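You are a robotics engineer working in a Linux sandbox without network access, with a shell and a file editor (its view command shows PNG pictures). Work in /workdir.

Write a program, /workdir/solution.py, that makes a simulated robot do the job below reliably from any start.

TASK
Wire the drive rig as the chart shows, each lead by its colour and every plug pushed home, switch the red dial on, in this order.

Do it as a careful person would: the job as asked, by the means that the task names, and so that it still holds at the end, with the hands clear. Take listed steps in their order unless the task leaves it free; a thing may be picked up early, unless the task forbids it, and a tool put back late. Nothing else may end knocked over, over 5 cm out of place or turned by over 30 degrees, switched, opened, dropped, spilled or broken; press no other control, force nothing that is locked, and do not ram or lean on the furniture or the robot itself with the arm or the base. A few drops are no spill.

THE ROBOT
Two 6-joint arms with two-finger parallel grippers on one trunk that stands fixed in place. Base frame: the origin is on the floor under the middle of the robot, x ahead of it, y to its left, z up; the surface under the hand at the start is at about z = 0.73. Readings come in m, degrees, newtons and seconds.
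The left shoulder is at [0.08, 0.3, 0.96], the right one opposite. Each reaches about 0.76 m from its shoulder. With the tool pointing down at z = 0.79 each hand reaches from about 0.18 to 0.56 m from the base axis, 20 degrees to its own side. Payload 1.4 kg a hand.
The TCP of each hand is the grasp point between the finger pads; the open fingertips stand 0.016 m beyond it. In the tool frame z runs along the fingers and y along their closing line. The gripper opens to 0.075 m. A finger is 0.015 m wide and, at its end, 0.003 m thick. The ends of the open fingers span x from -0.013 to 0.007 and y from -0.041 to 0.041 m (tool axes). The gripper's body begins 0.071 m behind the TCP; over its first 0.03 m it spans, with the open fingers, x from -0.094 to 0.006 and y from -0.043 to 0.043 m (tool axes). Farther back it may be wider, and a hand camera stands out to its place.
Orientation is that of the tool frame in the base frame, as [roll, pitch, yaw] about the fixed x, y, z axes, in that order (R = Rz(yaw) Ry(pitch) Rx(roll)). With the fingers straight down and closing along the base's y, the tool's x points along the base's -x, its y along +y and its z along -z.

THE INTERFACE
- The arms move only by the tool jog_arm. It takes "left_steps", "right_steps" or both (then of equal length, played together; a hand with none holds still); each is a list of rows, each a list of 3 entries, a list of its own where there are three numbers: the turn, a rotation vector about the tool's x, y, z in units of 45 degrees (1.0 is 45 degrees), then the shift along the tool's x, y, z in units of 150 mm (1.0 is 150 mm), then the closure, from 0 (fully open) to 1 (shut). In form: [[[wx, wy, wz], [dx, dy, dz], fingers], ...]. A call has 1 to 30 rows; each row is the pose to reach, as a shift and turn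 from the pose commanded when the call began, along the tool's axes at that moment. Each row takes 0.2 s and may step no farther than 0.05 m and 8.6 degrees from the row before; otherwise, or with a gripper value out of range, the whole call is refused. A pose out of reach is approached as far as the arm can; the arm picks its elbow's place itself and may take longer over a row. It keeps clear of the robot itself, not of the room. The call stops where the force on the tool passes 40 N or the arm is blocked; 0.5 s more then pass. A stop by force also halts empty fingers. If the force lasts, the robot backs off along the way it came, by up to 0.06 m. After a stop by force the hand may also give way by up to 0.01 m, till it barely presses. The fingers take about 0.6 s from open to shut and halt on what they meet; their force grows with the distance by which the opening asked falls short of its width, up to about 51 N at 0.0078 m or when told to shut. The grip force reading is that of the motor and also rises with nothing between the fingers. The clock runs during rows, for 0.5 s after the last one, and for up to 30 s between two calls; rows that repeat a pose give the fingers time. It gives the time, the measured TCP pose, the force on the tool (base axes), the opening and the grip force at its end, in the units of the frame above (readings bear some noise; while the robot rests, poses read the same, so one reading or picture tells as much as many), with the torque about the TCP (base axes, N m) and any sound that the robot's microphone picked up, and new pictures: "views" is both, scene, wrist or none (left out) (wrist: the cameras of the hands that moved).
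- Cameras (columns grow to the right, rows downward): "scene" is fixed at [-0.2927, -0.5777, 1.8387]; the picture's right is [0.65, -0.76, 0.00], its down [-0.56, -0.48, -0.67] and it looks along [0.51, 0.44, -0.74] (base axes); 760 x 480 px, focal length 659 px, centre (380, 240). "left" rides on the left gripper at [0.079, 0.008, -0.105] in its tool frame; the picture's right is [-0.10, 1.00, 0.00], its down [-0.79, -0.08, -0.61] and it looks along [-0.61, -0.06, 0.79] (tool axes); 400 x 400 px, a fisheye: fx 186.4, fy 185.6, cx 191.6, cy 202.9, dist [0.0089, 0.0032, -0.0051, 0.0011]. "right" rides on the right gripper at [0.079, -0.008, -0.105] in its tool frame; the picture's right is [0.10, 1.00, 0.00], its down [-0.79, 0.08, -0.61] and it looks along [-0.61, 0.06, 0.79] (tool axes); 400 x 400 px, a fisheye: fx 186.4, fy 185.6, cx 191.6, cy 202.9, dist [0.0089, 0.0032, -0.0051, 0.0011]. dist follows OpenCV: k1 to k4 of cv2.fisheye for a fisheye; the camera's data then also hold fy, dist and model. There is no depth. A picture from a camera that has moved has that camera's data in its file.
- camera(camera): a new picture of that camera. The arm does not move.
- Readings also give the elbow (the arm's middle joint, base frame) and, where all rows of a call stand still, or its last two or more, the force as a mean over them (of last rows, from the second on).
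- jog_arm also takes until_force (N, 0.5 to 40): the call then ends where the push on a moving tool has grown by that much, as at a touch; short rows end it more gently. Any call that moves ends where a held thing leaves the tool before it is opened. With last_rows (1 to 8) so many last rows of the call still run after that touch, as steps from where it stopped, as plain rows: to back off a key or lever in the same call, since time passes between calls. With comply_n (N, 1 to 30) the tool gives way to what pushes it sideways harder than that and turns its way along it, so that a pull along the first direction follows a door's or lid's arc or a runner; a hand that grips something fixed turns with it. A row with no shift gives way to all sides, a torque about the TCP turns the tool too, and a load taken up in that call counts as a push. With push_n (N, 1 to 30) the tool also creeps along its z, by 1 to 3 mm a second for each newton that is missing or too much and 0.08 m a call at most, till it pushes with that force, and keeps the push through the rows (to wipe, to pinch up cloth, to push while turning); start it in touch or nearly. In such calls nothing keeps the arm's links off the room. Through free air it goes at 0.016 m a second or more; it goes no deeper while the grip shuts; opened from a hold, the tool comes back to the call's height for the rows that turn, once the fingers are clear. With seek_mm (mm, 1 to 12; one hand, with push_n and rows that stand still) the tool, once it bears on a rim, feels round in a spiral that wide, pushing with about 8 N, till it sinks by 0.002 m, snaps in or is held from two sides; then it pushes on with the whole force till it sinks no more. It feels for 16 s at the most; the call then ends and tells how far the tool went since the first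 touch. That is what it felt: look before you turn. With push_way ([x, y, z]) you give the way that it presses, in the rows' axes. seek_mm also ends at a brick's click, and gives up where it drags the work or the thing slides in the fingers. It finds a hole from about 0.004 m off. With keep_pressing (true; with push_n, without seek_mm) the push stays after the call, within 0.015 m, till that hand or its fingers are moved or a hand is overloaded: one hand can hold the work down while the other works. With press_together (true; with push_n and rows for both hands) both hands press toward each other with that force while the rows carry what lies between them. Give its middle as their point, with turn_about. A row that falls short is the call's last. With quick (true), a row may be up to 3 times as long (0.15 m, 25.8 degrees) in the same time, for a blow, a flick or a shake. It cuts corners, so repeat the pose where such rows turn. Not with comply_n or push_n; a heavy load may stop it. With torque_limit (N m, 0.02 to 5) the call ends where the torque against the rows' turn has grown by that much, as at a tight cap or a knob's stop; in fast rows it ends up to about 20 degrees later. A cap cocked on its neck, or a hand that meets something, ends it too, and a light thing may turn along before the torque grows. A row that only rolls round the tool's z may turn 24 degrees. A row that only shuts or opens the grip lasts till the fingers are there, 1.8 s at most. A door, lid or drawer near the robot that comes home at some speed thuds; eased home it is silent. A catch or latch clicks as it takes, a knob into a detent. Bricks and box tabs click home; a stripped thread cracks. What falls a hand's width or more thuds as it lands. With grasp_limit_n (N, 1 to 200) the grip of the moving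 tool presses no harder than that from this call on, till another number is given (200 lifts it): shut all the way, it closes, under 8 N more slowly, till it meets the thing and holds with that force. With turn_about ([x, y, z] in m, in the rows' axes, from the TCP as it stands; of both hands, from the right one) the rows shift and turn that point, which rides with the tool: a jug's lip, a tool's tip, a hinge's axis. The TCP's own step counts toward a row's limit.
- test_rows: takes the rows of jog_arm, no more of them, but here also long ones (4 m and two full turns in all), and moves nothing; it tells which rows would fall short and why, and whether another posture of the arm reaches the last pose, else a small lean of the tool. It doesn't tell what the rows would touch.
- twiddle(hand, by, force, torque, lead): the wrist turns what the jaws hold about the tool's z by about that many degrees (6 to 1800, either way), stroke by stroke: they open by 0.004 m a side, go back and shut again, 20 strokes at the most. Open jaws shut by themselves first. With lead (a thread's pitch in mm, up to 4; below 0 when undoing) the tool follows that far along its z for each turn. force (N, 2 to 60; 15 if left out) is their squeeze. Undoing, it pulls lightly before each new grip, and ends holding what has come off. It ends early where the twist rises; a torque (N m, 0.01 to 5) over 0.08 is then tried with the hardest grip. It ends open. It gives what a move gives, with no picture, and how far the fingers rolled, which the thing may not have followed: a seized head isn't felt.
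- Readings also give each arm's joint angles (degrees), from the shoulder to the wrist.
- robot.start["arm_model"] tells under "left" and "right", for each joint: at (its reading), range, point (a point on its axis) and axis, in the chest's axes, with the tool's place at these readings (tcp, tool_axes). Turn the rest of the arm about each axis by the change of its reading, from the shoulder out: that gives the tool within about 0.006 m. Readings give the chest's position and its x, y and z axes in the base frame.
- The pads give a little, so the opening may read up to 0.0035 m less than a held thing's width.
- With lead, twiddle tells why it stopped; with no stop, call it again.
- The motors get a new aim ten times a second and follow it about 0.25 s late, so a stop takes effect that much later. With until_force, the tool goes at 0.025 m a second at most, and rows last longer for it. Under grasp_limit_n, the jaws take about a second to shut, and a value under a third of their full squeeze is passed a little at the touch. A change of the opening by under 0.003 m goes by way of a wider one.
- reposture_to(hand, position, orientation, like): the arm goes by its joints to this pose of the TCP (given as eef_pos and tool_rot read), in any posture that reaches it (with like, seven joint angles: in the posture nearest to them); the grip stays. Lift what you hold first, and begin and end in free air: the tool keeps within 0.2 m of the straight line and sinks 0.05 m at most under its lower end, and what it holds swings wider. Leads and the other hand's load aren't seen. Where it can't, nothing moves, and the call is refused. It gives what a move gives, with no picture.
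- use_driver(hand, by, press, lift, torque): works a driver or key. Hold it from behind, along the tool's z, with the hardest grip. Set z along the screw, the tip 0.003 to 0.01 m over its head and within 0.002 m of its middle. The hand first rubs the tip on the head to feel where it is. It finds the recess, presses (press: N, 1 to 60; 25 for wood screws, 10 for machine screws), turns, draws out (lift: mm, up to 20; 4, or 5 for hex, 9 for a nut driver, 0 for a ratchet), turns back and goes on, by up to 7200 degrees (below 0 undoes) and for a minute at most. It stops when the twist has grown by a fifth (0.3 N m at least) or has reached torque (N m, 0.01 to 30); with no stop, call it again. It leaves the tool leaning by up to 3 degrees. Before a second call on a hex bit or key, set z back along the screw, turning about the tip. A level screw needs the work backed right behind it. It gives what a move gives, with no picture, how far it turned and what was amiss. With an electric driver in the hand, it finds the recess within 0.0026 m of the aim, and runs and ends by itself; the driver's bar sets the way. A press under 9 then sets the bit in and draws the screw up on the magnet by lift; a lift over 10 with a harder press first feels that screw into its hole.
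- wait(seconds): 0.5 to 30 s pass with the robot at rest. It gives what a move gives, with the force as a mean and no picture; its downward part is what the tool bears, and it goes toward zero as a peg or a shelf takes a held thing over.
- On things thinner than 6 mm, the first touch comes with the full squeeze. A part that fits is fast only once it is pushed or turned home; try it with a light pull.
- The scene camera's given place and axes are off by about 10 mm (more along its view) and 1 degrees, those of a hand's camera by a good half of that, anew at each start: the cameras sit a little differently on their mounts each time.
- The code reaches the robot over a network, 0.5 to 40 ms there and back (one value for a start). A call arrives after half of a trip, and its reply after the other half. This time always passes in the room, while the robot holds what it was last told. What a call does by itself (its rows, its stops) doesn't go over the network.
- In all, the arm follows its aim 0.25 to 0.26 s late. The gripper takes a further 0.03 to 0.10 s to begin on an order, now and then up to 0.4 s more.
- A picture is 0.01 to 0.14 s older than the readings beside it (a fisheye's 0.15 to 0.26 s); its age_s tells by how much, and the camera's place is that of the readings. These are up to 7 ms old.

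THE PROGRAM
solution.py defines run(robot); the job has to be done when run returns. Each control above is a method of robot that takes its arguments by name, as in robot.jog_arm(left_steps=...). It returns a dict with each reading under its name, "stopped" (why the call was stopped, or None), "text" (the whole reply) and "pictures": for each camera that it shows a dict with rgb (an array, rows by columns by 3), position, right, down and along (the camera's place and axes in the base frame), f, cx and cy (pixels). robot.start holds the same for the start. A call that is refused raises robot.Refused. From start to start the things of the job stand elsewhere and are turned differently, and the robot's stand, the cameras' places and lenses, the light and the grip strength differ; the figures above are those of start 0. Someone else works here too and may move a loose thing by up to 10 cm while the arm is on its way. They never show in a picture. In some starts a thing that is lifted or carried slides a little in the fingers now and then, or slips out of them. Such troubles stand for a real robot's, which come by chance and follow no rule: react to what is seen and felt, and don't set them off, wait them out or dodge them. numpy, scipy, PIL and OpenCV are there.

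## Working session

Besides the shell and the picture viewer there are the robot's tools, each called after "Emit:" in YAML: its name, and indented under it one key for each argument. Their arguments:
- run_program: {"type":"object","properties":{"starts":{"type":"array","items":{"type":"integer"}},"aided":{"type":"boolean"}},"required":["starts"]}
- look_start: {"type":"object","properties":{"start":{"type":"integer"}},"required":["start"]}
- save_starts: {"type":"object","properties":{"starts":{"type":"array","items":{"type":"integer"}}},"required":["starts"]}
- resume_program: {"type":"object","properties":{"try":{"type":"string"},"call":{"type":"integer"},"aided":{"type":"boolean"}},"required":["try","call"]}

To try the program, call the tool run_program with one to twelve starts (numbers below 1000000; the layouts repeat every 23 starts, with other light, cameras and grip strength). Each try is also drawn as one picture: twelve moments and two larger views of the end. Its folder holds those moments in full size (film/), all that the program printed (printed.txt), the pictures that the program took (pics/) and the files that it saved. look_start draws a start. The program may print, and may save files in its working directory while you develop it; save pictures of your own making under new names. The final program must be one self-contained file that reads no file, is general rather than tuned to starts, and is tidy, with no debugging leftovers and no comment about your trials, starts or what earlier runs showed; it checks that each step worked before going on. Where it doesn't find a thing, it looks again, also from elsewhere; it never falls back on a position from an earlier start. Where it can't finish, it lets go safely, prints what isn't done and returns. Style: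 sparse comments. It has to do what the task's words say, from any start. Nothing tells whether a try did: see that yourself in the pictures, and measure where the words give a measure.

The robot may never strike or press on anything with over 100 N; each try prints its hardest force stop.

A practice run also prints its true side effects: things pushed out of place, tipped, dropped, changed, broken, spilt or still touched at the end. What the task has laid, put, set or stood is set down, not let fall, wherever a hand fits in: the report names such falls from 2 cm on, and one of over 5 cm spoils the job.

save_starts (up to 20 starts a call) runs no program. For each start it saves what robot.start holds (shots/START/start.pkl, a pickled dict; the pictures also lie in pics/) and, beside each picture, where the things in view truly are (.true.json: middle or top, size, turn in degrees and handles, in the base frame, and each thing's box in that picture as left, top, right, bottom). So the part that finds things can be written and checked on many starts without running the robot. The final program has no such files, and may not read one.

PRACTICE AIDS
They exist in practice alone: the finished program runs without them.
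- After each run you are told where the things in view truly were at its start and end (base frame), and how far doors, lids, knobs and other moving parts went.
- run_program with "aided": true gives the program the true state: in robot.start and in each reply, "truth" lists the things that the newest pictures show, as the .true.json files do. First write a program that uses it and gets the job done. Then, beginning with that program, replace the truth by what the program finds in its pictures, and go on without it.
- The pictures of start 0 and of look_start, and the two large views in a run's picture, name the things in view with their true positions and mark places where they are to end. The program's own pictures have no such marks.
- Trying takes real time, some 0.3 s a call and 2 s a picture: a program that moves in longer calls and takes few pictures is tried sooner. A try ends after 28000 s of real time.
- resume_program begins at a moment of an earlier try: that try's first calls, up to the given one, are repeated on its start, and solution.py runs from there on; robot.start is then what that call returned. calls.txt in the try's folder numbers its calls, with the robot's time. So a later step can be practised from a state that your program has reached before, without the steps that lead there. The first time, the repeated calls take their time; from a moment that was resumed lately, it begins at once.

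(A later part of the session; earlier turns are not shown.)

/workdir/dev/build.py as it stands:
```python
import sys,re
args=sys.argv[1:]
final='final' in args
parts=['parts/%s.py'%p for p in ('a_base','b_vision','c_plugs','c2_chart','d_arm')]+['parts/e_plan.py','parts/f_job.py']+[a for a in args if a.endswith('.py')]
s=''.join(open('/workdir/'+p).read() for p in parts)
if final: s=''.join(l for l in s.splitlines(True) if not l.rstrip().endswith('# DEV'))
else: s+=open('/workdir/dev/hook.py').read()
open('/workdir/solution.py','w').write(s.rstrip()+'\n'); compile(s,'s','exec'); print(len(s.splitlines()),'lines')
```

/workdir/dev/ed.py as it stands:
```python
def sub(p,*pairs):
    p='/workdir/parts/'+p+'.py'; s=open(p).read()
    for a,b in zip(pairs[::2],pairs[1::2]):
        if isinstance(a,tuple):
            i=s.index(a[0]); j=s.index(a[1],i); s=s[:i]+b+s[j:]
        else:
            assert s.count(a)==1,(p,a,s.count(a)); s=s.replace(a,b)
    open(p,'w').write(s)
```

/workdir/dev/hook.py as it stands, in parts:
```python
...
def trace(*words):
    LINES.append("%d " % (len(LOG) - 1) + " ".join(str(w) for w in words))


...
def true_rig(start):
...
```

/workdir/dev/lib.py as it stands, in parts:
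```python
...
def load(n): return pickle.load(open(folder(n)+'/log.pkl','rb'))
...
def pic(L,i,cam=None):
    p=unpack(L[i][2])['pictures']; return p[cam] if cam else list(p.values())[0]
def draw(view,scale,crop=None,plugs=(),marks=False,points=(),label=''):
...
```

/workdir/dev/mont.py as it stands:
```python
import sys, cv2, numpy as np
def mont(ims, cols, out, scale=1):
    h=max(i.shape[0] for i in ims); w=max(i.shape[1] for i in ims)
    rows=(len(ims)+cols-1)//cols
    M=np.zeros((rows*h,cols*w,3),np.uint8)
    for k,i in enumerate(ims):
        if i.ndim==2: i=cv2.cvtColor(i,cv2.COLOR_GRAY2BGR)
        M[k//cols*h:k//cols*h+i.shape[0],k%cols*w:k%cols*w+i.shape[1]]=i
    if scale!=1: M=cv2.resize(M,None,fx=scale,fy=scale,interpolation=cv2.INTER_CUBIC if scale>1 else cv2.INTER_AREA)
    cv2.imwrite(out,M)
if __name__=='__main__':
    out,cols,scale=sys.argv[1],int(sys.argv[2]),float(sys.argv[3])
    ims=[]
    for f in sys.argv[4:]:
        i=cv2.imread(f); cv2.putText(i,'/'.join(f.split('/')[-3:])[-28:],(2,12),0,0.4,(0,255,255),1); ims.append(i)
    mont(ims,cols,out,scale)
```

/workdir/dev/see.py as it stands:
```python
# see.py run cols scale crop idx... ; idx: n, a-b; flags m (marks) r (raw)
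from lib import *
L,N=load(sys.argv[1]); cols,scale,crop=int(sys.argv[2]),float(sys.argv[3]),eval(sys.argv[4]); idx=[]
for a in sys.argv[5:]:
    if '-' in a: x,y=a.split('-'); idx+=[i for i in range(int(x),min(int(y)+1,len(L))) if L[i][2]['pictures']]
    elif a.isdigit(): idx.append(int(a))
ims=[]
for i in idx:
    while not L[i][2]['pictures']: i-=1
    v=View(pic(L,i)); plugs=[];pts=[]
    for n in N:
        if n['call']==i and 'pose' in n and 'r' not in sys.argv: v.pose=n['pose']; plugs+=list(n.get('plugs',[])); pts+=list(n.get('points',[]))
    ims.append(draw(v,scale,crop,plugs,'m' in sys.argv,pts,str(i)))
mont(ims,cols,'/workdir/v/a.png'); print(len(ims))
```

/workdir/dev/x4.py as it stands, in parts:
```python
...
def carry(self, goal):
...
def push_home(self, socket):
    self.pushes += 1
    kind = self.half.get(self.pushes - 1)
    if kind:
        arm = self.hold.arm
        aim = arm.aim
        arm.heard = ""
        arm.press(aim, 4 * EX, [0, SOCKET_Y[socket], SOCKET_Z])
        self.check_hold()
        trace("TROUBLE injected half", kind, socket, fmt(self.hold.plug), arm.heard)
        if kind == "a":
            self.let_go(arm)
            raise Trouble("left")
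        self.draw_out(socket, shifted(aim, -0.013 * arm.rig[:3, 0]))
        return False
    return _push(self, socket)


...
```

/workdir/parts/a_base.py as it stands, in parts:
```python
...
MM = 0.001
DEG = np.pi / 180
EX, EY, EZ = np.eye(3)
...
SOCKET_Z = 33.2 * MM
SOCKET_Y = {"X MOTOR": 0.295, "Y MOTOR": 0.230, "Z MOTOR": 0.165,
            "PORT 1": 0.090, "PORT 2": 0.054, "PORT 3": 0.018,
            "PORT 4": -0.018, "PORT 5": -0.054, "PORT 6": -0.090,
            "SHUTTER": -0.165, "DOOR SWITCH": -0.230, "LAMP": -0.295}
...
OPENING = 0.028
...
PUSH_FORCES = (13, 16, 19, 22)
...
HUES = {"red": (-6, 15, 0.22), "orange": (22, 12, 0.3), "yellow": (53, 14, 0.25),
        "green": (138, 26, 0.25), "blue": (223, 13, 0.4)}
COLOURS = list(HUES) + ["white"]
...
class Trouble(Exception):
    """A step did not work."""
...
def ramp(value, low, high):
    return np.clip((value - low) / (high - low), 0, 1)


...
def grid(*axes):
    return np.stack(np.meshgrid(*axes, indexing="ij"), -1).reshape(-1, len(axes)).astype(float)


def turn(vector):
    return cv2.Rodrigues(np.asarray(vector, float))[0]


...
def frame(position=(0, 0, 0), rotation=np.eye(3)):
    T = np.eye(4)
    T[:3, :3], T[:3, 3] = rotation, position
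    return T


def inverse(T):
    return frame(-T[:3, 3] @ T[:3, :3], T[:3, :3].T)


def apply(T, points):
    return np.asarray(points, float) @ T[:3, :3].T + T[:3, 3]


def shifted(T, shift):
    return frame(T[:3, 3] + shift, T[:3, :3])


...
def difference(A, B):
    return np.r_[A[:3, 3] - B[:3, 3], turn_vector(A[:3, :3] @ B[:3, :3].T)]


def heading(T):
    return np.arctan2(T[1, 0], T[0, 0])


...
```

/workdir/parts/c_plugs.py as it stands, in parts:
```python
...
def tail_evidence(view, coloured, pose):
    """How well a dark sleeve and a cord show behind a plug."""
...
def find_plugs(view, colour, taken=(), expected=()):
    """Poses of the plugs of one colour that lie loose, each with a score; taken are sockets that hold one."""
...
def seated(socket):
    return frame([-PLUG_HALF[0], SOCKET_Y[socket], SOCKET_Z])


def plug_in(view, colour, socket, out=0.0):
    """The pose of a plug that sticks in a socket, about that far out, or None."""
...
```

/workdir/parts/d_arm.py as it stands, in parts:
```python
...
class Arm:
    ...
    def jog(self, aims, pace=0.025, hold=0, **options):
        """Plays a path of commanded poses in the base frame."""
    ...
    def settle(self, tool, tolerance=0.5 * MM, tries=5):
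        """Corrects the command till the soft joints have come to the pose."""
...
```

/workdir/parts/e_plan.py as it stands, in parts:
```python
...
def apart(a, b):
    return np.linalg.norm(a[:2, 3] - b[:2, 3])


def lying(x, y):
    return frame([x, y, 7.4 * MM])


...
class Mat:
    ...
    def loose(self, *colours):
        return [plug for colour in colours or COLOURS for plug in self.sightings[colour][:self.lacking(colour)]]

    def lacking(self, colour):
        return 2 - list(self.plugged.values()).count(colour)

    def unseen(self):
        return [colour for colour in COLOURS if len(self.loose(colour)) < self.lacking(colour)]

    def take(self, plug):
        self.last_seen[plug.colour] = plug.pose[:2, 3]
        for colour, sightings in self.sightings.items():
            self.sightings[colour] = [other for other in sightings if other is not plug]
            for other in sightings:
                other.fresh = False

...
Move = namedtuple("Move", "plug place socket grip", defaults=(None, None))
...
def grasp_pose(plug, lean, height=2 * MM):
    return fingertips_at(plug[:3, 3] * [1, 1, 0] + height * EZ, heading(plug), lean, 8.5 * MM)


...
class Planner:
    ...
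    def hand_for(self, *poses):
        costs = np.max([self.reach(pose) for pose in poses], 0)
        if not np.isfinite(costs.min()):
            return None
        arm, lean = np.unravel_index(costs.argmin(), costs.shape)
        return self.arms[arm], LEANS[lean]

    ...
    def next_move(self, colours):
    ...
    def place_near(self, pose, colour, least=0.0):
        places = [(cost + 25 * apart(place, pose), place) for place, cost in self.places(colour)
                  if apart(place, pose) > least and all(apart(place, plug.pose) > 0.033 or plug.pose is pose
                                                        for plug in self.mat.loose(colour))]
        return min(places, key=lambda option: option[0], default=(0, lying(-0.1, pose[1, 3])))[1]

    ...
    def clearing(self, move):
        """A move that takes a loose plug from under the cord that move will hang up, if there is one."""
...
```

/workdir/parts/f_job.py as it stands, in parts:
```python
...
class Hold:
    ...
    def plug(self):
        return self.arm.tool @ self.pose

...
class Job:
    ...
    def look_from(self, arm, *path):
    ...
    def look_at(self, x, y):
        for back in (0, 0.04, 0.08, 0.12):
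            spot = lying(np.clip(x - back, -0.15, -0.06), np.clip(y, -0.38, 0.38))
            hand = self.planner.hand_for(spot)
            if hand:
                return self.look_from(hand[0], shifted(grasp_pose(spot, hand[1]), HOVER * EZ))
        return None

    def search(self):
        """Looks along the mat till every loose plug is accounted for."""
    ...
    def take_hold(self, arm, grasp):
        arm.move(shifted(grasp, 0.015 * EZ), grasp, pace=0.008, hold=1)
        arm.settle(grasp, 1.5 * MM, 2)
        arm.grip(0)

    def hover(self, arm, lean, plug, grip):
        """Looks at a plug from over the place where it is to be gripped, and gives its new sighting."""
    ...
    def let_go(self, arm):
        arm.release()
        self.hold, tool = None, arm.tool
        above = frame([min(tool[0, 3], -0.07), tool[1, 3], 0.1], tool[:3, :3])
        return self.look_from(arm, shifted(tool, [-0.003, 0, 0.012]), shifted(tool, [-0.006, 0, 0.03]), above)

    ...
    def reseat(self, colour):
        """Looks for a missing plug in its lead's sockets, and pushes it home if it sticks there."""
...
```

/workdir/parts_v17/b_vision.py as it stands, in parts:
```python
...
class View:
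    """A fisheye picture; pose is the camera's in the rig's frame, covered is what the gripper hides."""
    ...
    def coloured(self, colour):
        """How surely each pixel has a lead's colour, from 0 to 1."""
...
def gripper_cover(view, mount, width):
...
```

```bash
cd /workdir/dev; cat > story.py <<'E'
import sys,re,glob
d=glob.glob('/workdir/runs/%03d_start%s'%tuple((int(a) for a in sys.argv[1].split(':'))))[0]
lo,hi=(int(sys.argv[2]),int(sys.argv[3])) if len(sys.argv)>2 else (0,1e9)
o=[]
def add(s):
    if o and o[-1][0]==s: o[-1][1]+=1
    else: o.append([s,1])
for l in open(d+'/trace.txt'):
    w=l.split()
    if len(w)<2 or not w[0].isdigit() or not lo<=int(w[0])<=hi: continue
    p=re.findall(r'\[(.*?)\]',l)
    if w[1]=='plan':
        if w[-1]!='True': add('?'); continue
        a=p[0].split(); to=l.split('-> ')[1]
        add('%s:%s(%.0f,%.0f,%.0f)>%s%s'%(w[0],w[2][0],float(a[0]),float(a[1]),float(a[5]),'%.0f,%.0f'%tuple(map(float,p[1].split())) if to[0]=='[' else 'P'+to[5] if 'PORT' in to else to[0],'!'*('DRAG' in w)))
    elif w[1]=='search': add('s')
    elif w[1]=='pushed': add('SNAP' if 'SNAP' in l else 'p%s'%re.search(r' 2 (-?\d+\.\d)',l)[1])
    elif w[1]=='drawn': add('out%s:%s'%(w[2],p[0].split()[0]))
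    elif w[1]=='drag': add('w%.0f'%(float(w[3])*1e3))
    elif w[1]=='TROUBLE':
        t=' '.join(w[2:]); 
        if 'slipped' in t or t=='left': continue
        add('\n  INJ %s %s'%(w[0],re.sub(r'\[(\S+ \S+).*',r'\1',t[9:])) if 'inject' in t else '<'+('gone' if 'not where' in t and 'plug' in t else 'badgrip' if 'close well' in t else t)+'>')
    elif w[1]=='REPLY' and w[2]!='None': add('[%s STOP %s]'%(w[0],(re.findall(r'\d+ N',l) or [l[20:90]])[0]))
    elif w[1]=='NOT': add('NOTHOME')
print(d[-11:],' '.join(s+('x%d'%n)*(n>1) for s,n in o))
E
for s in 44 27 52; do python story.py 19:$s; done
```

```text
019_start44 sx4 30:o(-58,-98,-1)>-60,-126 45:o(-58,-34,-0)>P6 SNAP ? 66:g(-58,99,-2)>-60,127 81:g(-58,35,1)>P1 SNAP ? 104:w(-59,-168,-1)>-60,25 
  INJ 115 drop white -60.4 -108.2 119:w(-60,-104,15)>-90,-175! w1 129:w(-58,-106,23)>-100,-175! w3 138:w(-65,-153,23)>-100,-130! w3 148:w(-63,-115,24)>-100,-195! w3 158:w(-63,-177,18)>-90,-140! w3 168:w(-59,-124,26)>-90,-195! w4 178:w(-57,-185,3)>-90,-160! w5 188:w(-62,-156,7)>-90,-130! w4 198:w(-64,-131,7)>-90,-195! w5 208:w(-59,-192,-2)>-90,-160! w4 218:w(-60,-155,8)>-90,-125! w4 227:w(-61,-123,6)>-90,-195! w4 237:w(-59,-187,2)>-90,-160! w4 246:w(-60,-159,6)>-90,-130! [251 STOP 167 N] w7 256:w(-62,-125,13)>-90,-195! w4 265:w(-62,-190,-9)>-90,-160! w4 274:w(-64,-156,6)>-60,45 ? 292:w(-66,-225,-52)>-60,0 ? 309:y(-58,169,-2)>-60,197 ? 327:w(-65,38,18)>Z SNAP ? 355:w(-56,0,-24)>P2 SNAP ? 378:y(-60,198,8)>-60,-60 ? 395:y(-65,218,53)>-60,5 410:y(-61,-58,-25)>D 
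  INJ 423 drop yellow -64.7 -93.8 427:y(-56,7,-13)>P4 
  INJ 438 drop yellow -46.8 0.0 442:y(-73,-102,-22)>-60,-40! w14 453:y(-66,-43,-1)>D SNAP ? 475:y(-61,-10,33)>P4 SNAP ? 499:b(-59,-303,-1)>P5 SNAP ? 520:b(-74,-332,-70)>S 
  INJ 538 half a SHUTTER -19.3 -164.9 sx12 567:r(-59,303,-3)>-60,200 sx12 608:r(-60,366,18)>-60,260 sx12 649:r(-59,201,-14)>P3 
  INJ 660 drop red -45.9 127.6 sx12 692:r(-54,258,2)>Y SNAP sx12 ? sx12 ? sx12 ? sx12 ? sx12 ? sx12 ? sx12 918:r(-16,126,-22)>-69,195! <gone> sx12 ? sx12 978:r(-17,129,-25)>-69,195! w14 sx12 1017:r(-68,192,2)>P3 SNAP sx12 1065:g(-90,125,-12)>X SNAP sx12 1112:o(-15,-202,-55)>-100,-135! w0 1123:b(-33,-187,-23)>S 
  INJ 1143 half b SHUTTER -18.4 -165.5 out3:-35.4 SNAP 1155:o(-30,-218,-50)>-78,-275! w14 1165:o(-70,-252,-42)>L <badgrip> 1178:o(-68,-241,-46)>-69,-200! w14 1187:o(-56,-204,-19)>L SNAP
019_start27 ? 20:o(-58,-99,-0)>-60,-127 35:o(-58,-34,-0)>P6 SNAP ? 58:g(-58,98,-2)>-60,126 73:g(-58,34,2)>P1 SNAP ? 100:w(-58,-168,-1)>-60,25 ? 116:w(-61,-224,-50)>-60,-20 
  INJ 127 drop white -68.0 -140.7 131:w(-55,-150,-19)>-100,-175! w3 141:w(-62,-193,-32)>-100,-215! w3 151:w(-61,-227,-33)>-60,-20 ? 169:y(-58,168,-2)>-60,196 ? 186:w(-73,10,29)>Z 
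  INJ 205 half b Z MOTOR -17.8 165.8 out3:-33.8 SNAP ? 220:w(-55,-13,-45)>P2 
  INJ 238 half a PORT 2 -18.6 54.6 sx8 264:w(-74,254,138)>-60,270! <gone> ? sx5 ? sx2 ? sx6 ?x2 sx6 ?x2 sx4 330:w(-75,262,-76)>P2 <gone> ? sx6 ?x2 sx5 ? sx5 ? sx6 ?x2 sx5 ?x2 sx5 ? sx5 ?x2 sx4 ?x2 sx4 ?x2 sx5 ?x2 sx5 490:w(-58,215,-134)>-61,305! <gone> sx4 ? s 504:w(-26,318,-98)>-90,269! <gone> sx6 ?x2 sx5 ? sx12 565:y(-60,195,6)>-60,-20 sx5 593:y(-60,227,46)>-60,25 608:y(-57,-18,-18)>D SNAP ? 634:y(-59,15,53)>P4 
  INJ 646 drop yellow -43.5 -3.1 650:y(-44,-7,50)>P4 
  INJ 661 drop yellow -68.0 -17.7 665:y(-64,-21,46)>P4 SNAP ? 691:b(-60,-303,-0)>P5 SNAP ? 711:b(-75,-330,-69)>S SNAP ? sx6 746:r(-59,303,-1)>P3 SNAP ? sx6 792:r(-87,288,69)>-100,330! w14 sx12 828:r(-99,328,59)>Y SNAP sx12 876:g(-61,126,-2)>X 
  INJ 888 drop green -62.8 151.9 sx12 ? sx12 ? sx12 ? sx7 996:g(-56,158,13)>-100,300! w2 sx12 ? sx12 1063:g(-25,294,95)>-60,320! <gone> sx5 ? sx12 1107:g(-25,294,97)>-60,300! <gone> sx12 1137:g(-24,293,96)>-60,295! <gone> sx12 ? sx12 1195:g(-25,294,98)>-60,300! <gone> s ? sx5 1214:g(-24,293,99)>-60,375! <gone> sx4 1224:g(-25,294,102)>-60,366! <gone>
019_start52 sx4 28:o(-58,-98,-1)>-60,-126 
  INJ 39 drop orange -40.4 -116.3 43:o(-58,-34,1)>P6 SNAP ? 65:g(-58,99,0)>-60,127 80:g(-58,35,1)>P1 
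  INJ 96 half a PORT 1 -18.0 90.2 sx12 132:w(-58,-168,1)>-60,25 
  INJ 143 drop white -70.0 15.9 sx12 179:w(-58,-225,-55)>-60,-20 sx12 226:y(-58,169,-2)>-60,197 sx12 275:w(-65,19,24)>Z SNAP sx12 329:w(-53,-16,-33)>P2 SNAP sx12 ? sx12 415:y(-58,195,5)>-60,-20 sx12 462:y(-62,227,35)>-100,30 sx12 509:y(-62,-16,-13)>D SNAP sx12 560:y(-96,20,57)>P4 SNAP sx12 615:r(-60,303,-0)>-60,200 sx12 664:r(-59,365,18)>-60,300 
  INJ 676 drop red -42.2 337.8 sx12 713:r(-39,338,15)>-60,270 sx12 762:r(-57,202,-15)>P3 
  INJ 773 drop red -69.1 36.2 sx12 809:r(-57,265,39)>Y SNAP sx12 870:r(-70,32,-54)>P3 
  INJ 887 half b PORT 3 -16.9 18.1 out3:-36.2 SNAP sx12 935:b(-59,-302,3)>P5 SNAP sx12 989:b(-74,-331,-66)>S SNAP sx12 1041:o(-22,-115,12)>-90,-115! w3 sx12 1083:o(-59,-115,2)>L SNAP sx12 SNAP 1151:g(-59,127,-2)>X SNAP
```

```bash
cd /workdir/dev; cat > t11.py <<'E'
from lib import *
L,N=load(sys.argv[1])
for i in range(int(sys.argv[2]),int(sys.argv[3])):
    r=L[i][2]
    if L[i][0]!='camera':
        h='left' if 'left_steps' in L[i][1] else 'right'
        print(i,h,len(L[i][1][h+'_steps']),np.array(r[h+'_eef_pos'])*1e3,r[h+'_tool_rot'],r[h+'_force'],r[h+'_gripper_width'],(r['stopped'] or '')[:90])
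E
python t11.py 19:44 247 257; awk '$1>=246 && $1<=256' ../runs/019_start44/trace.txt | cut -c1-140;  python see.py 19:44 4 1.6 "(60,110,340,390)" 119 121 138 158 188 237 248 256
```

```text
247 right 3 [ 374.5 -222.6  830.5] [179.2, 31.8, -177.5] [0.2, 0.6, 1.1] 0.0283 
249 right 11 [ 376.2 -222.   756.3] [179.2, 31.8, -177.5] [1.0, 0.6, 1.7] 0.0283 
250 right 2 [ 375.1 -222.3  754.4] [179.0, 31.4, -177.6] [0.3, 0.4, 1.4] 0.0283 
251 right 2 [ 376.3 -222.3  755. ] [179.6, 31.6, -177.4] [-1.4, -1.2, 1.4] 0.0066 stopped in row 2 (right hand): the force on the tool passed its limit at 167 N (the readin
252 right 14 [ 374.1 -189.3  760.2] [178.4, 31.2, 176.8] [-1.3, -0.2, 1.0] 0.0038 
253 right 1 [ 373.7 -189.6  760. ] [178.1, 31.0, 176.9] [0.4, 0.5, -0.5] 0.0038 
254 right 2 [ 373.4 -189.5  759.8] [178.2, 31.0, 177.0] [0.0, 0.7, -0.1] 0.0276 
255 right 6 [ 370.3 -190.2  831.9] [178.0, 30.7, 176.8] [0.0, 0.5, -0.8] 0.0276 
246   locate right [-0.1 0.6 0.2 0.1 0.1 0.2] sd [0.5 0.4 0.5 0.1 0.3 0.1] q 0.88
246 walk cost 4.63
246 plan white [-60.5 -159.0 7.5 1.8 0.1 5.8] -> [-90.0 -130.0] DRAG [-90.4 -162.0 7.5 1.8 0.1 5.8] True
248   locate right [0.2 0.1 0.2 -0.1 0.0 0.0] sd [0.5 0.4 0.5 0.1 0.3 0.1] q 0.88
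248 hover [-60.2 -159.1 7.4 -1.3 0.1 4.8] ERR [0.9 0.9 0.4] true yaw 5 pitch 0
249   settle [-1.6 -0.3 -2.5 0.2 0.4 0.1]
250   settle [-0.5 -0.0 -0.6 0.0 -0.0 0.1]
251 REPLY stopped in row 2 (right hand): the force on the tool passed its limit at 167 N (the readings are from after the stop); the command
251 drag grip 0.0066
256   locate right [0.0 -0.1 -0.1 0.0 -0.0 0.0] sd [0.5 0.4 0.5 0.1 0.3 0.1] q 0.87
256 walk cost 4.49
256 plan white [-62.5 -125.3 7.5 -0.2 -0.3 13.0] -> [-90.0 -195.0] DRAG [-91.7 -132.1 7.3 -0.2 -0.3 13.0] True
8
```

View /workdir/v/a.png

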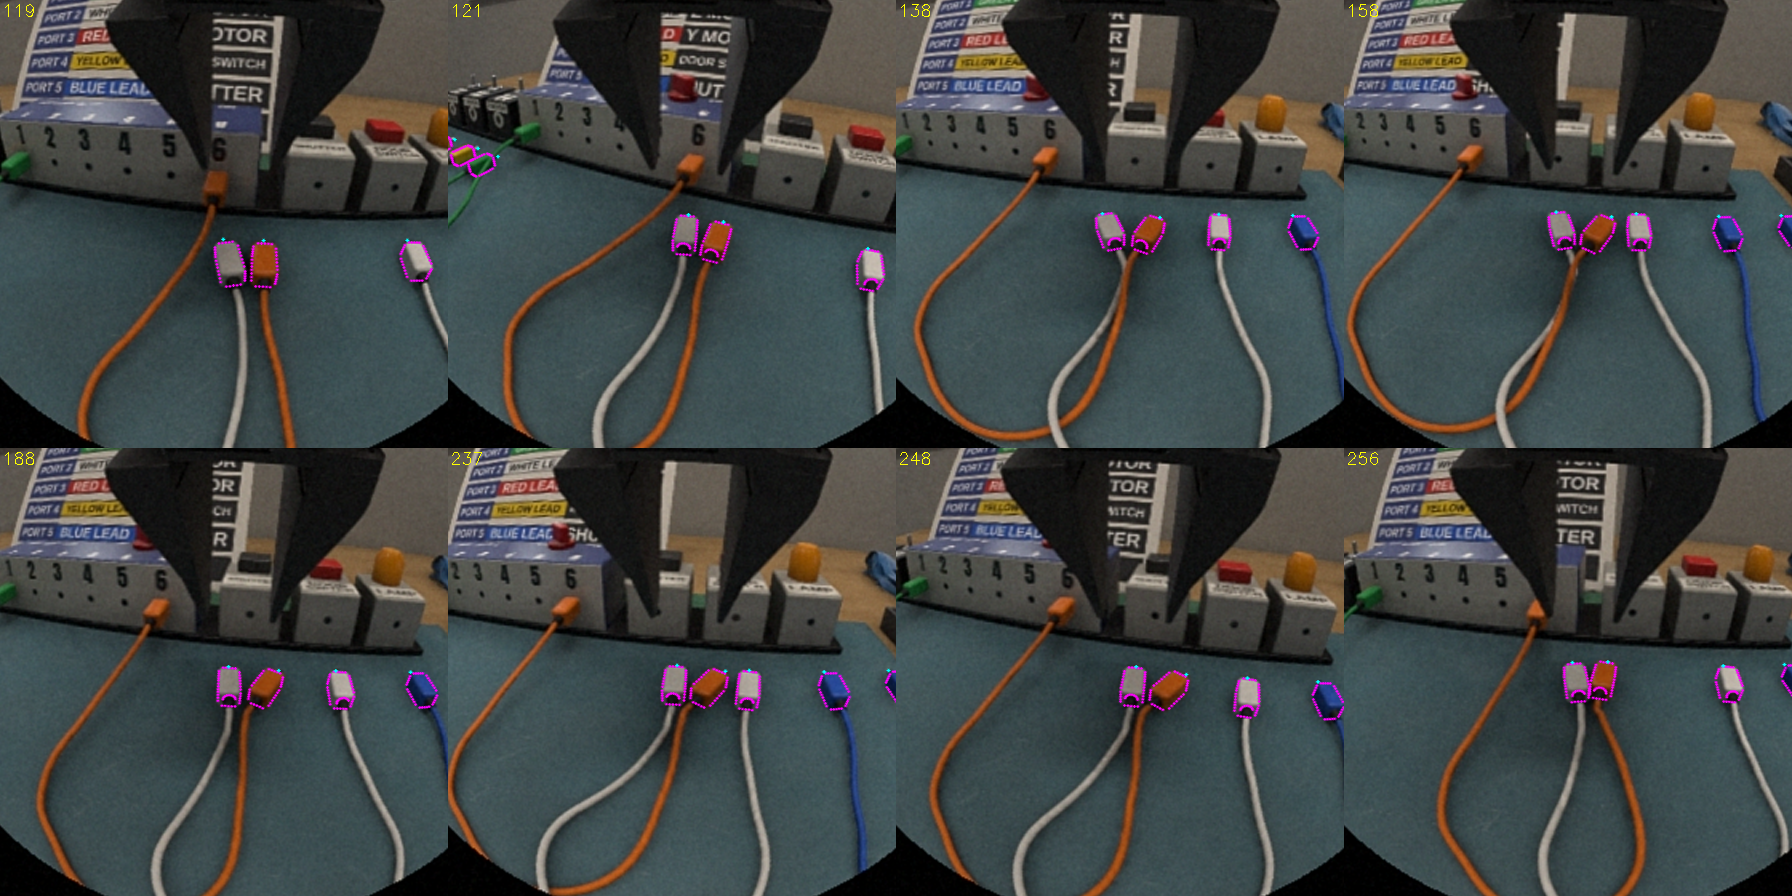

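```bash
cd /workdir/dev; cat > t13.py <<'E'
from lib import *
ims=[]
for a in sys.argv[1:]:
    s,idx=a.split('=')
    L,N=load(s)
    for i in map(int,idx.split(',')):
        while not L[i][2]['pictures']: i-=1
        v=View(pic(L,i)); n=[n for n in N if n['call']==i and 'pose' in n][-1]; v.pose=n['pose']
        ims.append(draw(v,1.6,(60,130,340,370),n.get('plugs',[]),label=s+':%d'%i))
mont(ims,4,'/workdir/v/a.png')
E
python t13.py 19:44=664,980,1114 19:27=242,266,332,892,998,1063,1065 19:52=100,1043; for s in 36 42 46 60; do python story.py 19:$s | sed 's/sx12/S/g' | cut -c1-900; done
```

```text
019_start36 ? 20:o(-58,-99,0)>-60,-127 35:o(-58,-34,1)>P6 SNAP ? 58:g(-58,99,0)>-60,131 73:g(-58,34,1)>P1 SNAP ? 95:w(-58,-169,-0)>-60,25 ? 112:w(-60,-224,-47)>-60,-20 ? 130:y(-57,169,-2)>-60,197 ? 146:w(-61,21,22)>Z SNAP ? 171:w(-56,-15,-31)>P2 SNAP 194:y(-58,197,5)>-60,-40 ? 210:y(-60,-40,-29)>-60,-60 ? 229:y(-64,221,49)>P4 SNAP 259:y(-63,-60,-14)>D SNAP 286:b(-59,-303,1)>P5 SNAP ? 311:b(-73,-334,-66)>S 
  INJ 328 half a SHUTTER -19.4 -164.6 ? S 361:r(-59,302,-5)>-60,200 S 402:r(-57,365,18)>-60,260 
  INJ 413 drop red -67.3 325.8 S 443:r(-63,328,9)>-60,265 
  INJ 454 drop red -69.5 270.2 S 484:r(-57,198,-15)>P3 
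  INJ 495 drop red -44.1 171.9 S 525:r(-45,186,-8)>P3 <the red plug sits too deep between the fingers> sx5 552:r(-59,198,-1)>P3 
  INJ 564 drop red -45.9 66.2 S 604:r(-57,266,36)>Y SNAP S 662:r(-48,62,-30)>-60,10! w14 S ? S ? S ? S ? S ? S 898:r(-66,30,-34)>P3 <badgrip> S 947:r(-63,29,-35)>-78,195! w5 S 991:o(-58,-124,2)>L SNAP S 1043:g(-60,128,-3)>X [1052 STOP 40 N] <badgrip> S ? S 1126:g(-56,131,1)>-118,125! w11 S ? S ? S ? S ? S ? S ? S ? S ? S 1445:g(-94,138,-3)>X [1454 STOP 40 N] <badgrip> S 1486:g(-90,143,-1)>-118,125! w14 S 1529:g(-98,136,2)>-69,25! <gone> S ? sx11 ? S ? S ? S ? S 1718:g(-97,138,-2)>-69,20! w14 S 1757:r(-63,12,-68)>P3 SNAP S ? S 1837:g(-94,129,2)>-69,270! [1840 STOP 40 N] w14 S ? S ? sx7 1928:g(-61,259,44)>X 
  INJ 1944 half b X MOTOR -16.7 295.0 out3:-34.7 p-2.2 p-0.5 SNAP ? S SNAP NOTHOME 2029:w(-96,148,-44)>P2 SNAP
019_start42 sx4 28:o(-58,-98,0)>-60,-126 43:o(-58,-34,1)>P6 
  INJ 54 drop orange -69.3 -81.9 58:o(-63,-81,-18)>P6 SNAP ? 85:g(-59,99,-3)>-60,127 100:g(-59,35,1)>P1 SNAP ? 131:w(-58,-168,-2)>-60,25 ? 147:w(-61,-224,-48)>-60,-20 
  INJ 158 drop white -52.7 -187.5 162:w(-48,-188,-28)>-60,-20 
  INJ 173 drop white -62.2 -184.9 177:w(-56,-194,-30)>-60,-20 ? 195:y(-59,169,-1)>-60,201 ? 213:w(-62,25,22)>Z SNAP ? 237:w(-55,-16,-30)>P2 SNAP ? 268:y(-60,201,6)>-60,-60 ? 285:y(-64,221,51)>P4 SNAP 305:y(-62,-58,-14)>D SNAP 326:b(-59,-303,0)>P5 SNAP ? 352:b(-73,-332,-66)>S 
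  INJ 363 drop blue -68.8 -238.3 367:b(-67,-239,-37)>-60,-295! w14 378:b(-67,-294,-45)>S SNAP ? 399:r(-60,303,-2)>-60,200 ? 416:r(-59,365,16)>-60,260 431:r(-58,199,-18)>P3 SNAP ? 459:r(-57,251,52)>Y 
  INJ 482 half a Y MOTOR -18.6 230.4 S 513:o(-59,-125,3)>L 
  INJ 530 half b LAMP -17.8 -295.0 out3:-33.1 SNAP sx5 564:g(-60,129,-0)>X SNAP S SNAP
019_start46 ? 20:o(-59,-99,0)>-60,-127 35:o(-59,-35,-0)>P6 SNAP ? 56:g(-58,99,-2)>-60,127 71:g(-58,34,1)>P1 SNAP ? 100:w(-59,-168,-0)>-60,25 ? 117:w(-61,-224,-49)>-60,-20 ? 135:y(-58,169,-1)>-60,201 
  INJ 146 drop yellow -46.2 179.9 150:y(-45,179,0)>-60,199 
  INJ 160 drop yellow -64.3 193.4 ? 166:w(-60,23,21)>Z SNAP ? 192:w(-55,-17,-31)>P2 SNAP 212:y(-59,191,9)>-60,-40 
  INJ 223 drop yellow -69.9 -32.2 ? 229:y(-62,-30,-40)>-60,-60 ? 248:y(-61,224,46)>P4 SNAP 268:y(-62,-60,-14)>D 
  INJ 287 half a DOOR SWITCH -18.6 -230.1 S 318:b(-59,-302,0)>P5 SNAP S 370:b(-73,-330,-67)>S SNAP sx5 402:r(-58,304,-0)>-60,200 ? 419:r(-58,365,18)>-60,260 434:r(-60,197,-18)>P3 
  INJ 445 drop red -69.2 175.4 449:r(-70,179,-15)>-60,215! w14 460:r(-70,213,-1)>P3 SNAP S 521:r(-58,251,58)>Y SNAP S 577:g(-59,125,1)>X 
  INJ 592 half b X MOTOR -17.7 295.1 out3:-35.3 SNAP S 636:o(-58,-126,2)>L SNAP S SNAP
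019_start60 sx4 28:o(-58,-98,-0)>-60,-126 43:o(-58,-34,0)>P6 SNAP ? 67:g(-59,99,-1)>-60,127 82:g(-59,35,1)>P1 SNAP ? 104:w(-59,-168,-1)>-60,25 
  INJ 115 drop white -57.1 1.1 119:w(-50,-4,27)>-60,25 ? 136:w(-56,-225,-47)>-60,-20 ? 154:y(-59,169,-1)>-60,201 ? 172:w(-58,24,22)>Z 
  INJ 191 half b Z MOTOR -18.4 164.8 out3:-33.9 SNAP ? 207:w(-54,-18,-35)>P2 SNAP 231:y(-58,202,5)>-60,-40 
  INJ 242 drop yellow -64.8 -30.8 ? 249:y(-60,226,46)>-60,25 266:y(-54,-12,-13)>D SNAP ? 296:y(-58,20,49)>P4 
  INJ 313 half a PORT 4 -19.7 -17.9 S 348:b(-60,-302,2)>P5 SNAP S 402:b(-74,-327,-67)>S SNAP S 454:r(-60,303,0)>-60,195 S 501:r(-60,365,20)>Y 
  INJ 512 drop red -66.9 233.8 S 548:r(-59,194,-12)>P3 SNAP S 606:r(-55,227,42)>Y 
  INJ 617 drop red -50.1 228.8 S 653:r(-52,222,48)>Y SNAP S 708:o(-61,-124,2)>L SNAP S 760:g(-58,127,-1)>X SNAP S SNAP
```

View /workdir/v/a.png

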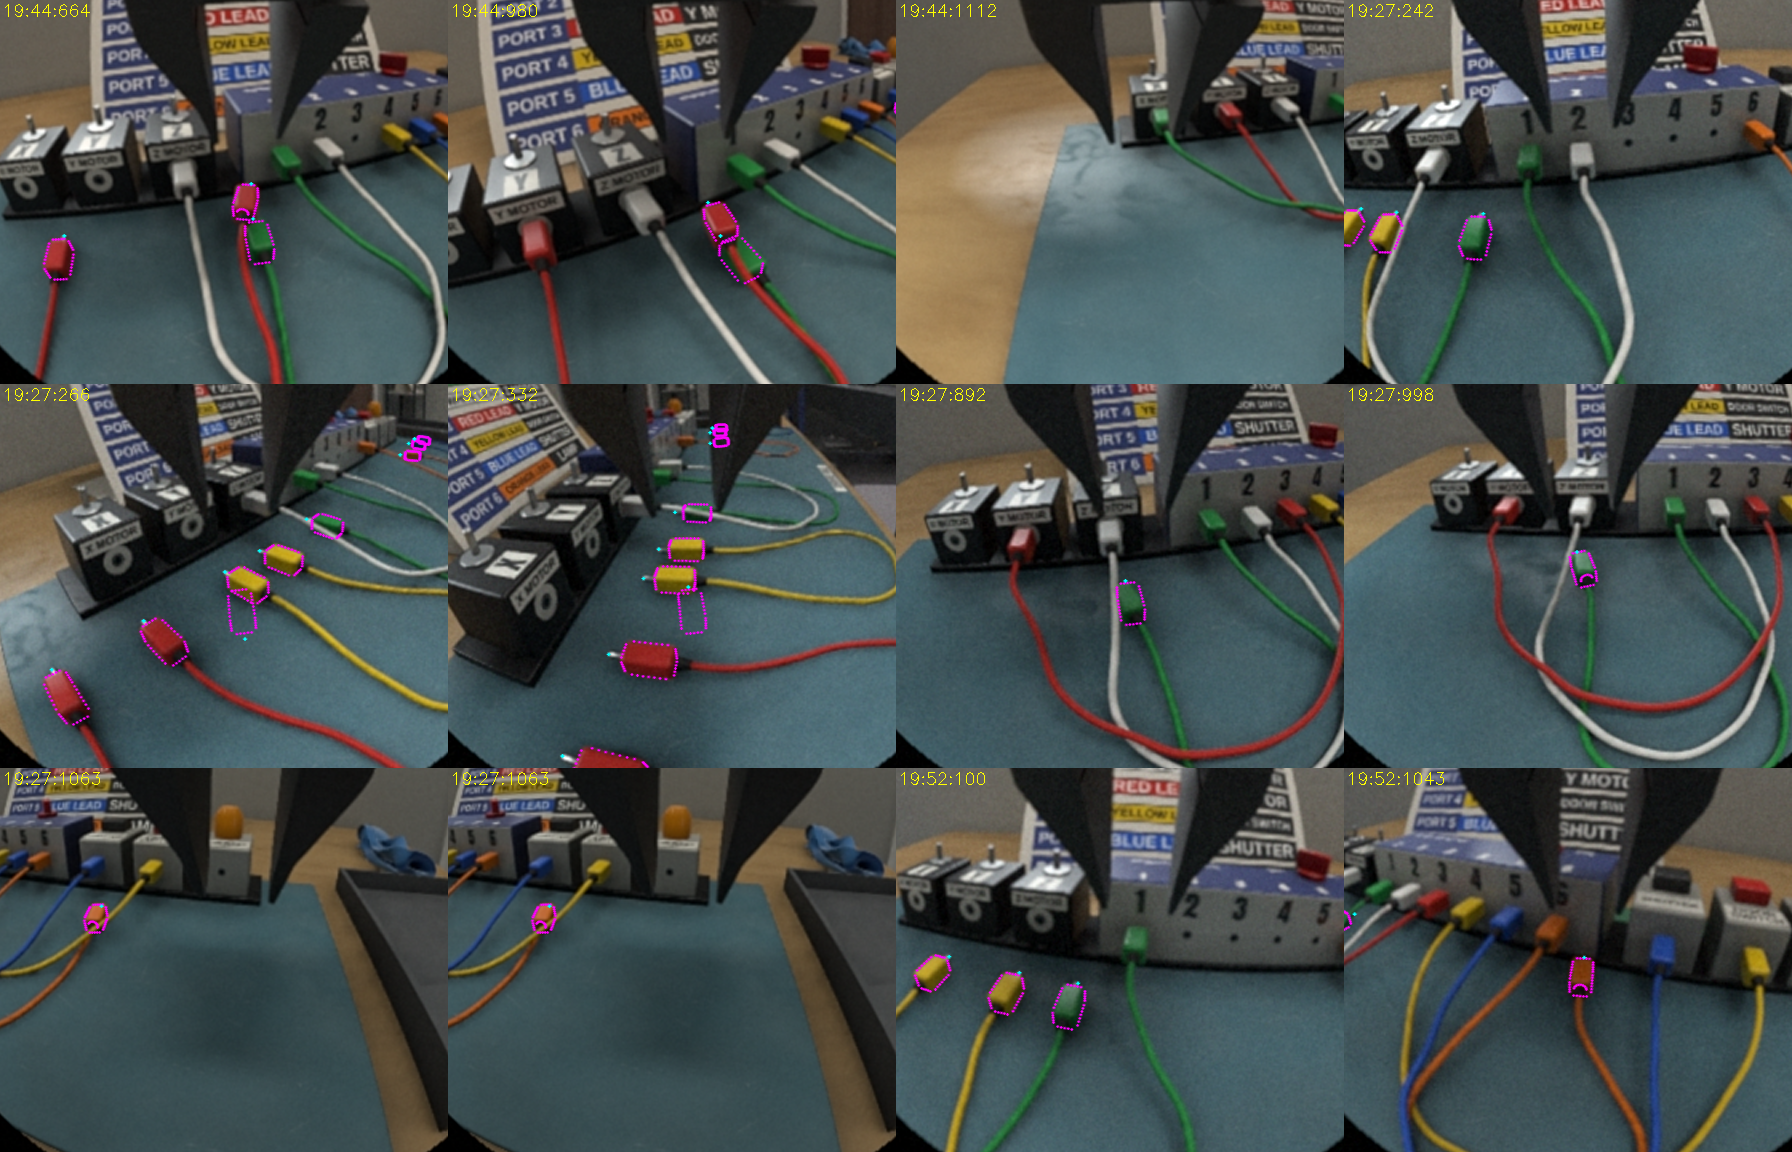

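```bash
cd /workdir/dev; cat > t16.py <<'E'
import glob,re,numpy as np
M=[]
for f in glob.glob('/workdir/runs/018_*/trace.txt'):
    on=False
    for l in open(f):
        w=l.split()
        if w[1]=='near': on=True; yaw=np.radians(float(re.findall(r'\[(.*?)\]',l)[0].split()[5]))
        elif w[1]=='settle' and on:
            on=False; m=np.array(re.findall(r'\[(.*?)\]',l)[0].split(),float); M.append([m[0]*np.cos(yaw)+m[1]*np.sin(yaw),-m[0]*np.sin(yaw)+m[1]*np.cos(yaw),m[2]])
print(np.percentile(M,[0,5,25,50,75,95,100],axis=0).T.round(1))
E
python t16.py; cat > t17.py <<'E'
from lib import *
from multiprocessing import Pool
def one(s):
    L,N=load(s); rig=true_rig(L[0][2]); out=[]
    looks={n['call']:n for n in N if 'mount' in n}
    for n in [n for n in N if 'plugs' in n and len(n['plugs'])!=1][::2]:
        i=n['call']; k=looks[i]; v=View(pic(L,i)); v.pose=n['pose']; v.covered=gripper_cover(v,k['mount'],k['width'])
        for c in COLOURS:
            if c=='orange': continue
            T=[apply(inverse(rig),t['centre']) for j in (i,i-2,i+2) if j<len(L) for t in L[j][2].get('truth') or [] if t['name']==c+' plug']
            if list(k['plugged'].values()).count(c)==2: continue
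            for sc,p in find_plugs(v,c,k['plugged']):
                d=np.linalg.norm(p[:3,3]-v.pose[:3,3]); col=v.coloured(c)
                out.append((c,min([np.linalg.norm(t-p[:3,3]) for t in T]+[1])<.012,sc,d,tail_evidence(v,col,p),s,i,p[0,3],p[1,3]))
    return out
R=sum(Pool(4).map(one,['18:24','18:25','18:26','18:29','18:30','18:37','19:27','19:46']),[]); pickle.dump(R,open('det.pkl','wb'))
for c in COLOURS:
    for ok in (1,0):
        X=np.array([r[2:5] for r in R if r[0]==c and r[1]==ok])
        if len(X): print(c,ok,len(X),'score',np.percentile(X[:,0],[0,3,25,50,90,100]).round(2).tolist(),'tail',np.percentile(X[:,2],[0,3,25,50,90,100]).round(2).tolist())
E
OMP_NUM_THREADS=1 python t17.py
```

```text
[[-2.8 -2.  -1.4 -0.9 -0.3  0.7  2.2]
 [-2.9 -1.9 -0.9 -0.1  1.   1.9  3.2]
 [-6.1 -4.3 -3.2 -2.4 -1.8 -1.   0.2]]
red 1 352 score [1.01, 1.51, 2.28, 2.49, 2.62, 2.69] tail [0.39, 0.59, 1.5, 1.5, 1.5, 1.5]
red 0 3 score [1.17, 1.18, 1.2, 1.22, 1.33, 1.36] tail [0.93, 0.94, 0.97, 1.0, 1.04, 1.05]
yellow 1 359 score [0.97, 1.68, 2.36, 2.54, 2.64, 2.72] tail [0.21, 1.03, 1.5, 1.5, 1.5, 1.5]
green 1 352 score [0.9, 1.52, 2.12, 2.34, 2.53, 2.59] tail [0.0, 0.82, 1.5, 1.5, 1.5, 1.5]
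green 0 17 score [0.85, 0.94, 1.21, 1.45, 2.05, 2.17] tail [0.41, 0.42, 0.63, 0.9, 1.26, 1.36]
blue 1 124 score [0.75, 1.03, 2.24, 2.41, 2.54, 2.64] tail [0.3, 0.46, 1.5, 1.5, 1.5, 1.5]
white 1 158 score [0.94, 1.56, 2.04, 2.21, 2.42, 2.65] tail [0.45, 0.5, 1.5, 1.5, 1.5, 1.5]
white 0 21 score [0.55, 0.58, 0.74, 1.08, 1.3, 1.62] tail [0.02, 0.07, 0.29, 0.5, 0.94, 1.0]
```

```bash
cd /workdir; cp -r parts parts_v19; cd dev; cat > e5.py <<'E'
from ed import sub
sub('a_base','OPENING = 0.028\n','OPENING = 0.028\nNARROW_OPENING = 0.021\nSHUT = 0.005\n')
sub('c_plugs','''        if filled > 0.15 and fit > 0.35:
            plugs.append((filled + fit + 0.5 * tail, pose))
''','''        score = filled + fit + 0.5 * tail
        if filled > 0.15 and fit > 0.35 and (colour in HUES or score > 1.35):
            plugs.append((score, pose))
''')
sub('e_plan','self.plugged, self.snags = {}, []','self.plugged, self.unsure, self.snags = {}, {}, []',
 'def clearance(self, plug, grip):','def clearance(self, plug, grip, opening):',
 'FINGER[4:, 1]) + OPENING / 2','FINGER[4:, 1]) + opening / 2',
 '"plug place socket grip", defaults=(None, None))','"plug place socket grip opening", defaults=(None, None, None))',
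 'self.mat.clearance(plug, plug.pose) < -2 * MM','self.mat.clearance(plug, plug.pose, NARROW_OPENING) < -2 * MM',
 'abs(plug.y - SOCKET_Y[socket]) < 0.014 for','abs(plug.y - SOCKET_Y[socket]) < 0.012 for',
 ('    def place_near(','    def clearing('),
'''    def place_near(self, pose, colour):
        places = [(cost + 25 * apart(place, pose), place) for place, cost in self.places(colour)
                  if all(apart(place, plug.pose) > 0.033 for plug in self.mat.loose(colour))]
        return min(places, key=lambda option: option[0], default=(0, lying(-0.1, pose[1, 3])))[1]

    def place_beside(self, plug):
        """The roomiest place a short way off, so that a plug dragged there gets under no further cord."""
        x, y = np.clip(plug.pose[:2, 3], [-0.09, -0.35], [-0.055, 0.35])
        spots = grid([x, x - 0.025], y + np.arange(-0.036, 0.037, 0.003))
        tried = np.array([pose[:2, 3] for pose in self.mat.snags + [plug.pose]])
        room = self.mat.room(spots, plug.colour)
        for mate in self.mat.loose(plug.colour):
            if mate is not plug:
                room = np.minimum(room, np.linalg.norm(spots - mate.pose[:2, 3], axis=1) - 0.012)
        costs = (ramp(room, 0.028, 0) + 4 * np.linalg.norm(spots - [x, y], axis=1)
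                 + ramp(np.linalg.norm(spots[:, None] - tried, axis=2).min(1), 0.02, 0.01))
        return lying(*spots[costs.argmin()])

    def freeing(self, plug):
        """A drag, by the body or else by the cord, that brings a plug into the open and turns it toward the rig."""
        yaw, spot, options = heading(plug.pose), self.place_beside(plug), []
        for back, askew, flip in grid(np.array([0, 7, 14, 30, 40]) * MM, np.array([0, -30, 30]) * DEG, [0, np.pi]):
            offset, skew, by_cord = frame(-back * EX, turn((askew + flip) * EZ)), abs(np.sin(askew)), back > 0.02
            grip, opening = plug.pose @ offset, (0.015 if by_cord else NARROW_OPENING) + 0.01 * skew
            cost = 60 * back + 3 * skew + 2 * by_cord + 2 * sum(apart(grip, snag) < 6 * MM for snag in self.mat.snags)
            cost += 8 * ramp(self.mat.clearance(plug, grip, opening), 1 * MM, -8 * MM)
            for swing in (90, 45, 15):
                place = spot @ frame(rotation=turn((yaw - np.clip(yaw, -swing * DEG, swing * DEG)) * EZ)) @ offset
                place = shifted(place, min(-0.055 - place[0, 3], 0) * EX)
                if max(abs(heading(grip)), abs(heading(place))) < 100 * DEG:
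                    options.append((cost - swing / 60, Move(plug, place, None, grip, opening)))
        for _, move in sorted(options, key=lambda option: option[0]):
            if self.hand_for(move.grip, move.place):
                return move
        raise Trouble(f"no hand reaches the {plug.colour} plug")

''')
sub('f_job',('    def take_hold(','    def hover('),
'''    def take_hold(self, arm, grasp, opening):
        """Shuts the fingers at grasp unless something stops them on their way down; a cord gets no hard squeeze."""
        arm.opening, above = opening, shifted(grasp, 0.015 * EZ)
        if opening < OPENING:
            arm.move(above, pace=0.012, hold=2)
            arm.settle(above, 1 * MM, 3)
            arm.jog([shifted(arm.aim, -0.015 * EZ)], pace=0.005, hold=1)
        else:
            arm.move(above, grasp, pace=0.008, hold=1)
        if np.linalg.norm(difference(arm.tool, grasp)[:3]) < 9 * MM:
            arm.settle(grasp, 1.5 * MM, 2)
            arm.grip(SHUT)
            if opening < NARROW_OPENING and arm.width < SHUT + 1 * MM:
                arm.grip(1.5 * MM)

''',
'''        self.mat.take(plug)
        self.grip_plug(arm, grasp_pose(pose, lean), plug.colour, pose)

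    def grip_plug(self, arm, grasp, colour, pose):
        self.take_hold(arm, grasp)
''','''        roomy = self.mat.clearance(plug, pose, OPENING) > 0 and not self.mat.overhung(plug, 0.019)
        trace("NARROW" * (not roomy))  # DEV
        self.mat.take(plug)
        self.grip_plug(arm, grasp_pose(pose, lean), OPENING if roomy else NARROW_OPENING, plug.colour, pose)

    def grip_plug(self, arm, grasp, opening, colour, pose):
        self.take_hold(arm, grasp, opening)
''',
('        """Draws a plug out along the mat','    def carry('),
'''        """Draws a plug along the mat to where it can be picked up."""
        self.mat.take(self.hover(arm, lean, move.plug, move.grip))
        self.take_hold(arm, grasp_pose(move.grip, lean), move.opening)
        trace("drag grip", arm.width)  # DEV
        self.mat.snags.append(move.grip)
        if arm.opening + 1 * MM < arm.width < 0.02:
            drawn_back = shifted(move.grip, min(move.place[0, 3] - move.grip[0, 3], 0) * EX)
            arm.move(*[grasp_pose(pose, lean, 7 * MM) for pose in (move.grip, drawn_back, move.place)],
                     pace=0.01, hold=1)
        self.let_go(arm)

''',
'''        arm.heard = ""
        for force in PUSH_FORCES:''','''        arm.heard, self.mat.unsure[socket] = "", hold.colour
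        for force in PUSH_FORCES:''',
'self.mat.plugged[socket] = hold.colour','self.mat.plugged[socket] = self.mat.unsure.pop(socket)',
('    def reseat(','        move = self.planner.next_move'),
'''    def reseat(self, socket, colour):
        """Looks whether a plug sticks in a socket part way, and pushes it home if so."""
        for aside in (0.045, -0.045):
            view = self.look_at(-0.07, SOCKET_Y[socket] + aside)
            for pose in [plug_in(view, colour, socket, out * MM) for out in (2, 7)] if view else []:
                hand = pose is not None and self.planner.hand_for(seated(socket))
                if hand:
                    pose = frame(pose[:3, 3])
                    grasp = grasp_pose(pose, hand[1], SOCKET_Z - 5 * MM)
                    self.look_from(hand[0], shifted(grasp, [-0.02, 0, 0.05]), shifted(grasp, [-0.008, 0, 0.022]))
                    self.grip_plug(hand[0], grasp, OPENING, colour, pose)
                    self.push_home(socket)
                    return
        del self.mat.unsure[socket]

    def leads_at_hand(self):
        """The unfinished leads whose loose plugs have all been seen; a vain search is repeated only when need be."""
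        def at_hand():
            return [colour for colour in COLOURS if self.mat.lacking(colour) and colour not in self.mat.unseen()]

        if self.mat.unseen() != self.missing or not at_hand():
            self.search()
            self.missing = self.mat.unseen()
        if not at_hand():
            colour = self.missing[0]
            self.mat.unsure = {socket: colour for socket in self.planner.sockets[colour] if socket not in self.mat.plugged}
            raise Trouble(f"a {colour} plug is not to be found")
        return at_hand()

    def step(self):
''','self.planner.next_move(colours)','self.planner.next_move(self.leads_at_hand())',
'self.rig_moved, self.blind_looks, self.dial_on = 0.0, 0, False','self.rig_moved, self.blind_looks, self.missing, self.dial_on = 0.0, 0, [], False',
'''            self.mat.last_seen[colour] = seated(socket)[:2, 3]
            del self.mat.plugged[socket]''','''            self.mat.last_seen[colour] = seated(socket)[:2, 3]
            self.mat.unsure[socket] = self.mat.plugged.pop(socket)''',
'''                if len(self.mat.plugged) < len(SOCKET_Y):
                    self.step()''','''                if self.mat.unsure:
                    self.reseat(*next(iter(self.mat.unsure.items())))
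                elif len(self.mat.plugged) < len(SOCKET_Y):
                    self.step()''')
sub('e_plan',('        overhung = plug.pose[0, 3] > -0.1','        snagged ='),'',
'''        return overhung or snagged or self.mat.clearance(plug, plug.pose, NARROW_OPENING) < -2 * MM''',
'''        return snagged or self.mat.overhung(plug, 0.012) or self.mat.clearance(plug, plug.pose, NARROW_OPENING) < -2 * MM''',
'    def clearance(self','''    def overhung(self, plug, width):
        return plug.pose[0, 3] > -0.1 and any(abs(plug.y - SOCKET_Y[socket]) < width for socket in self.plugged)

    def clearance(self''')
E
python e5.py; sed -i 's/^        arm.heard = ""$/        arm.heard, self.mat.unsure[socket] = "", self.hold.colour/' x4.py; sed -i "s/    elif w\[1\]=='NOT': add('NOTHOME')/    elif w[1]=='NOT': add('NOTHOME')\n    elif w[1]=='NARROW': add('n')/" story.py; python t13.py 19:36=664,900,949,1045,1048,1447,1720,1839; cd ..; python dev/build.py dev/x4.py
```

```text
1739 lines
```

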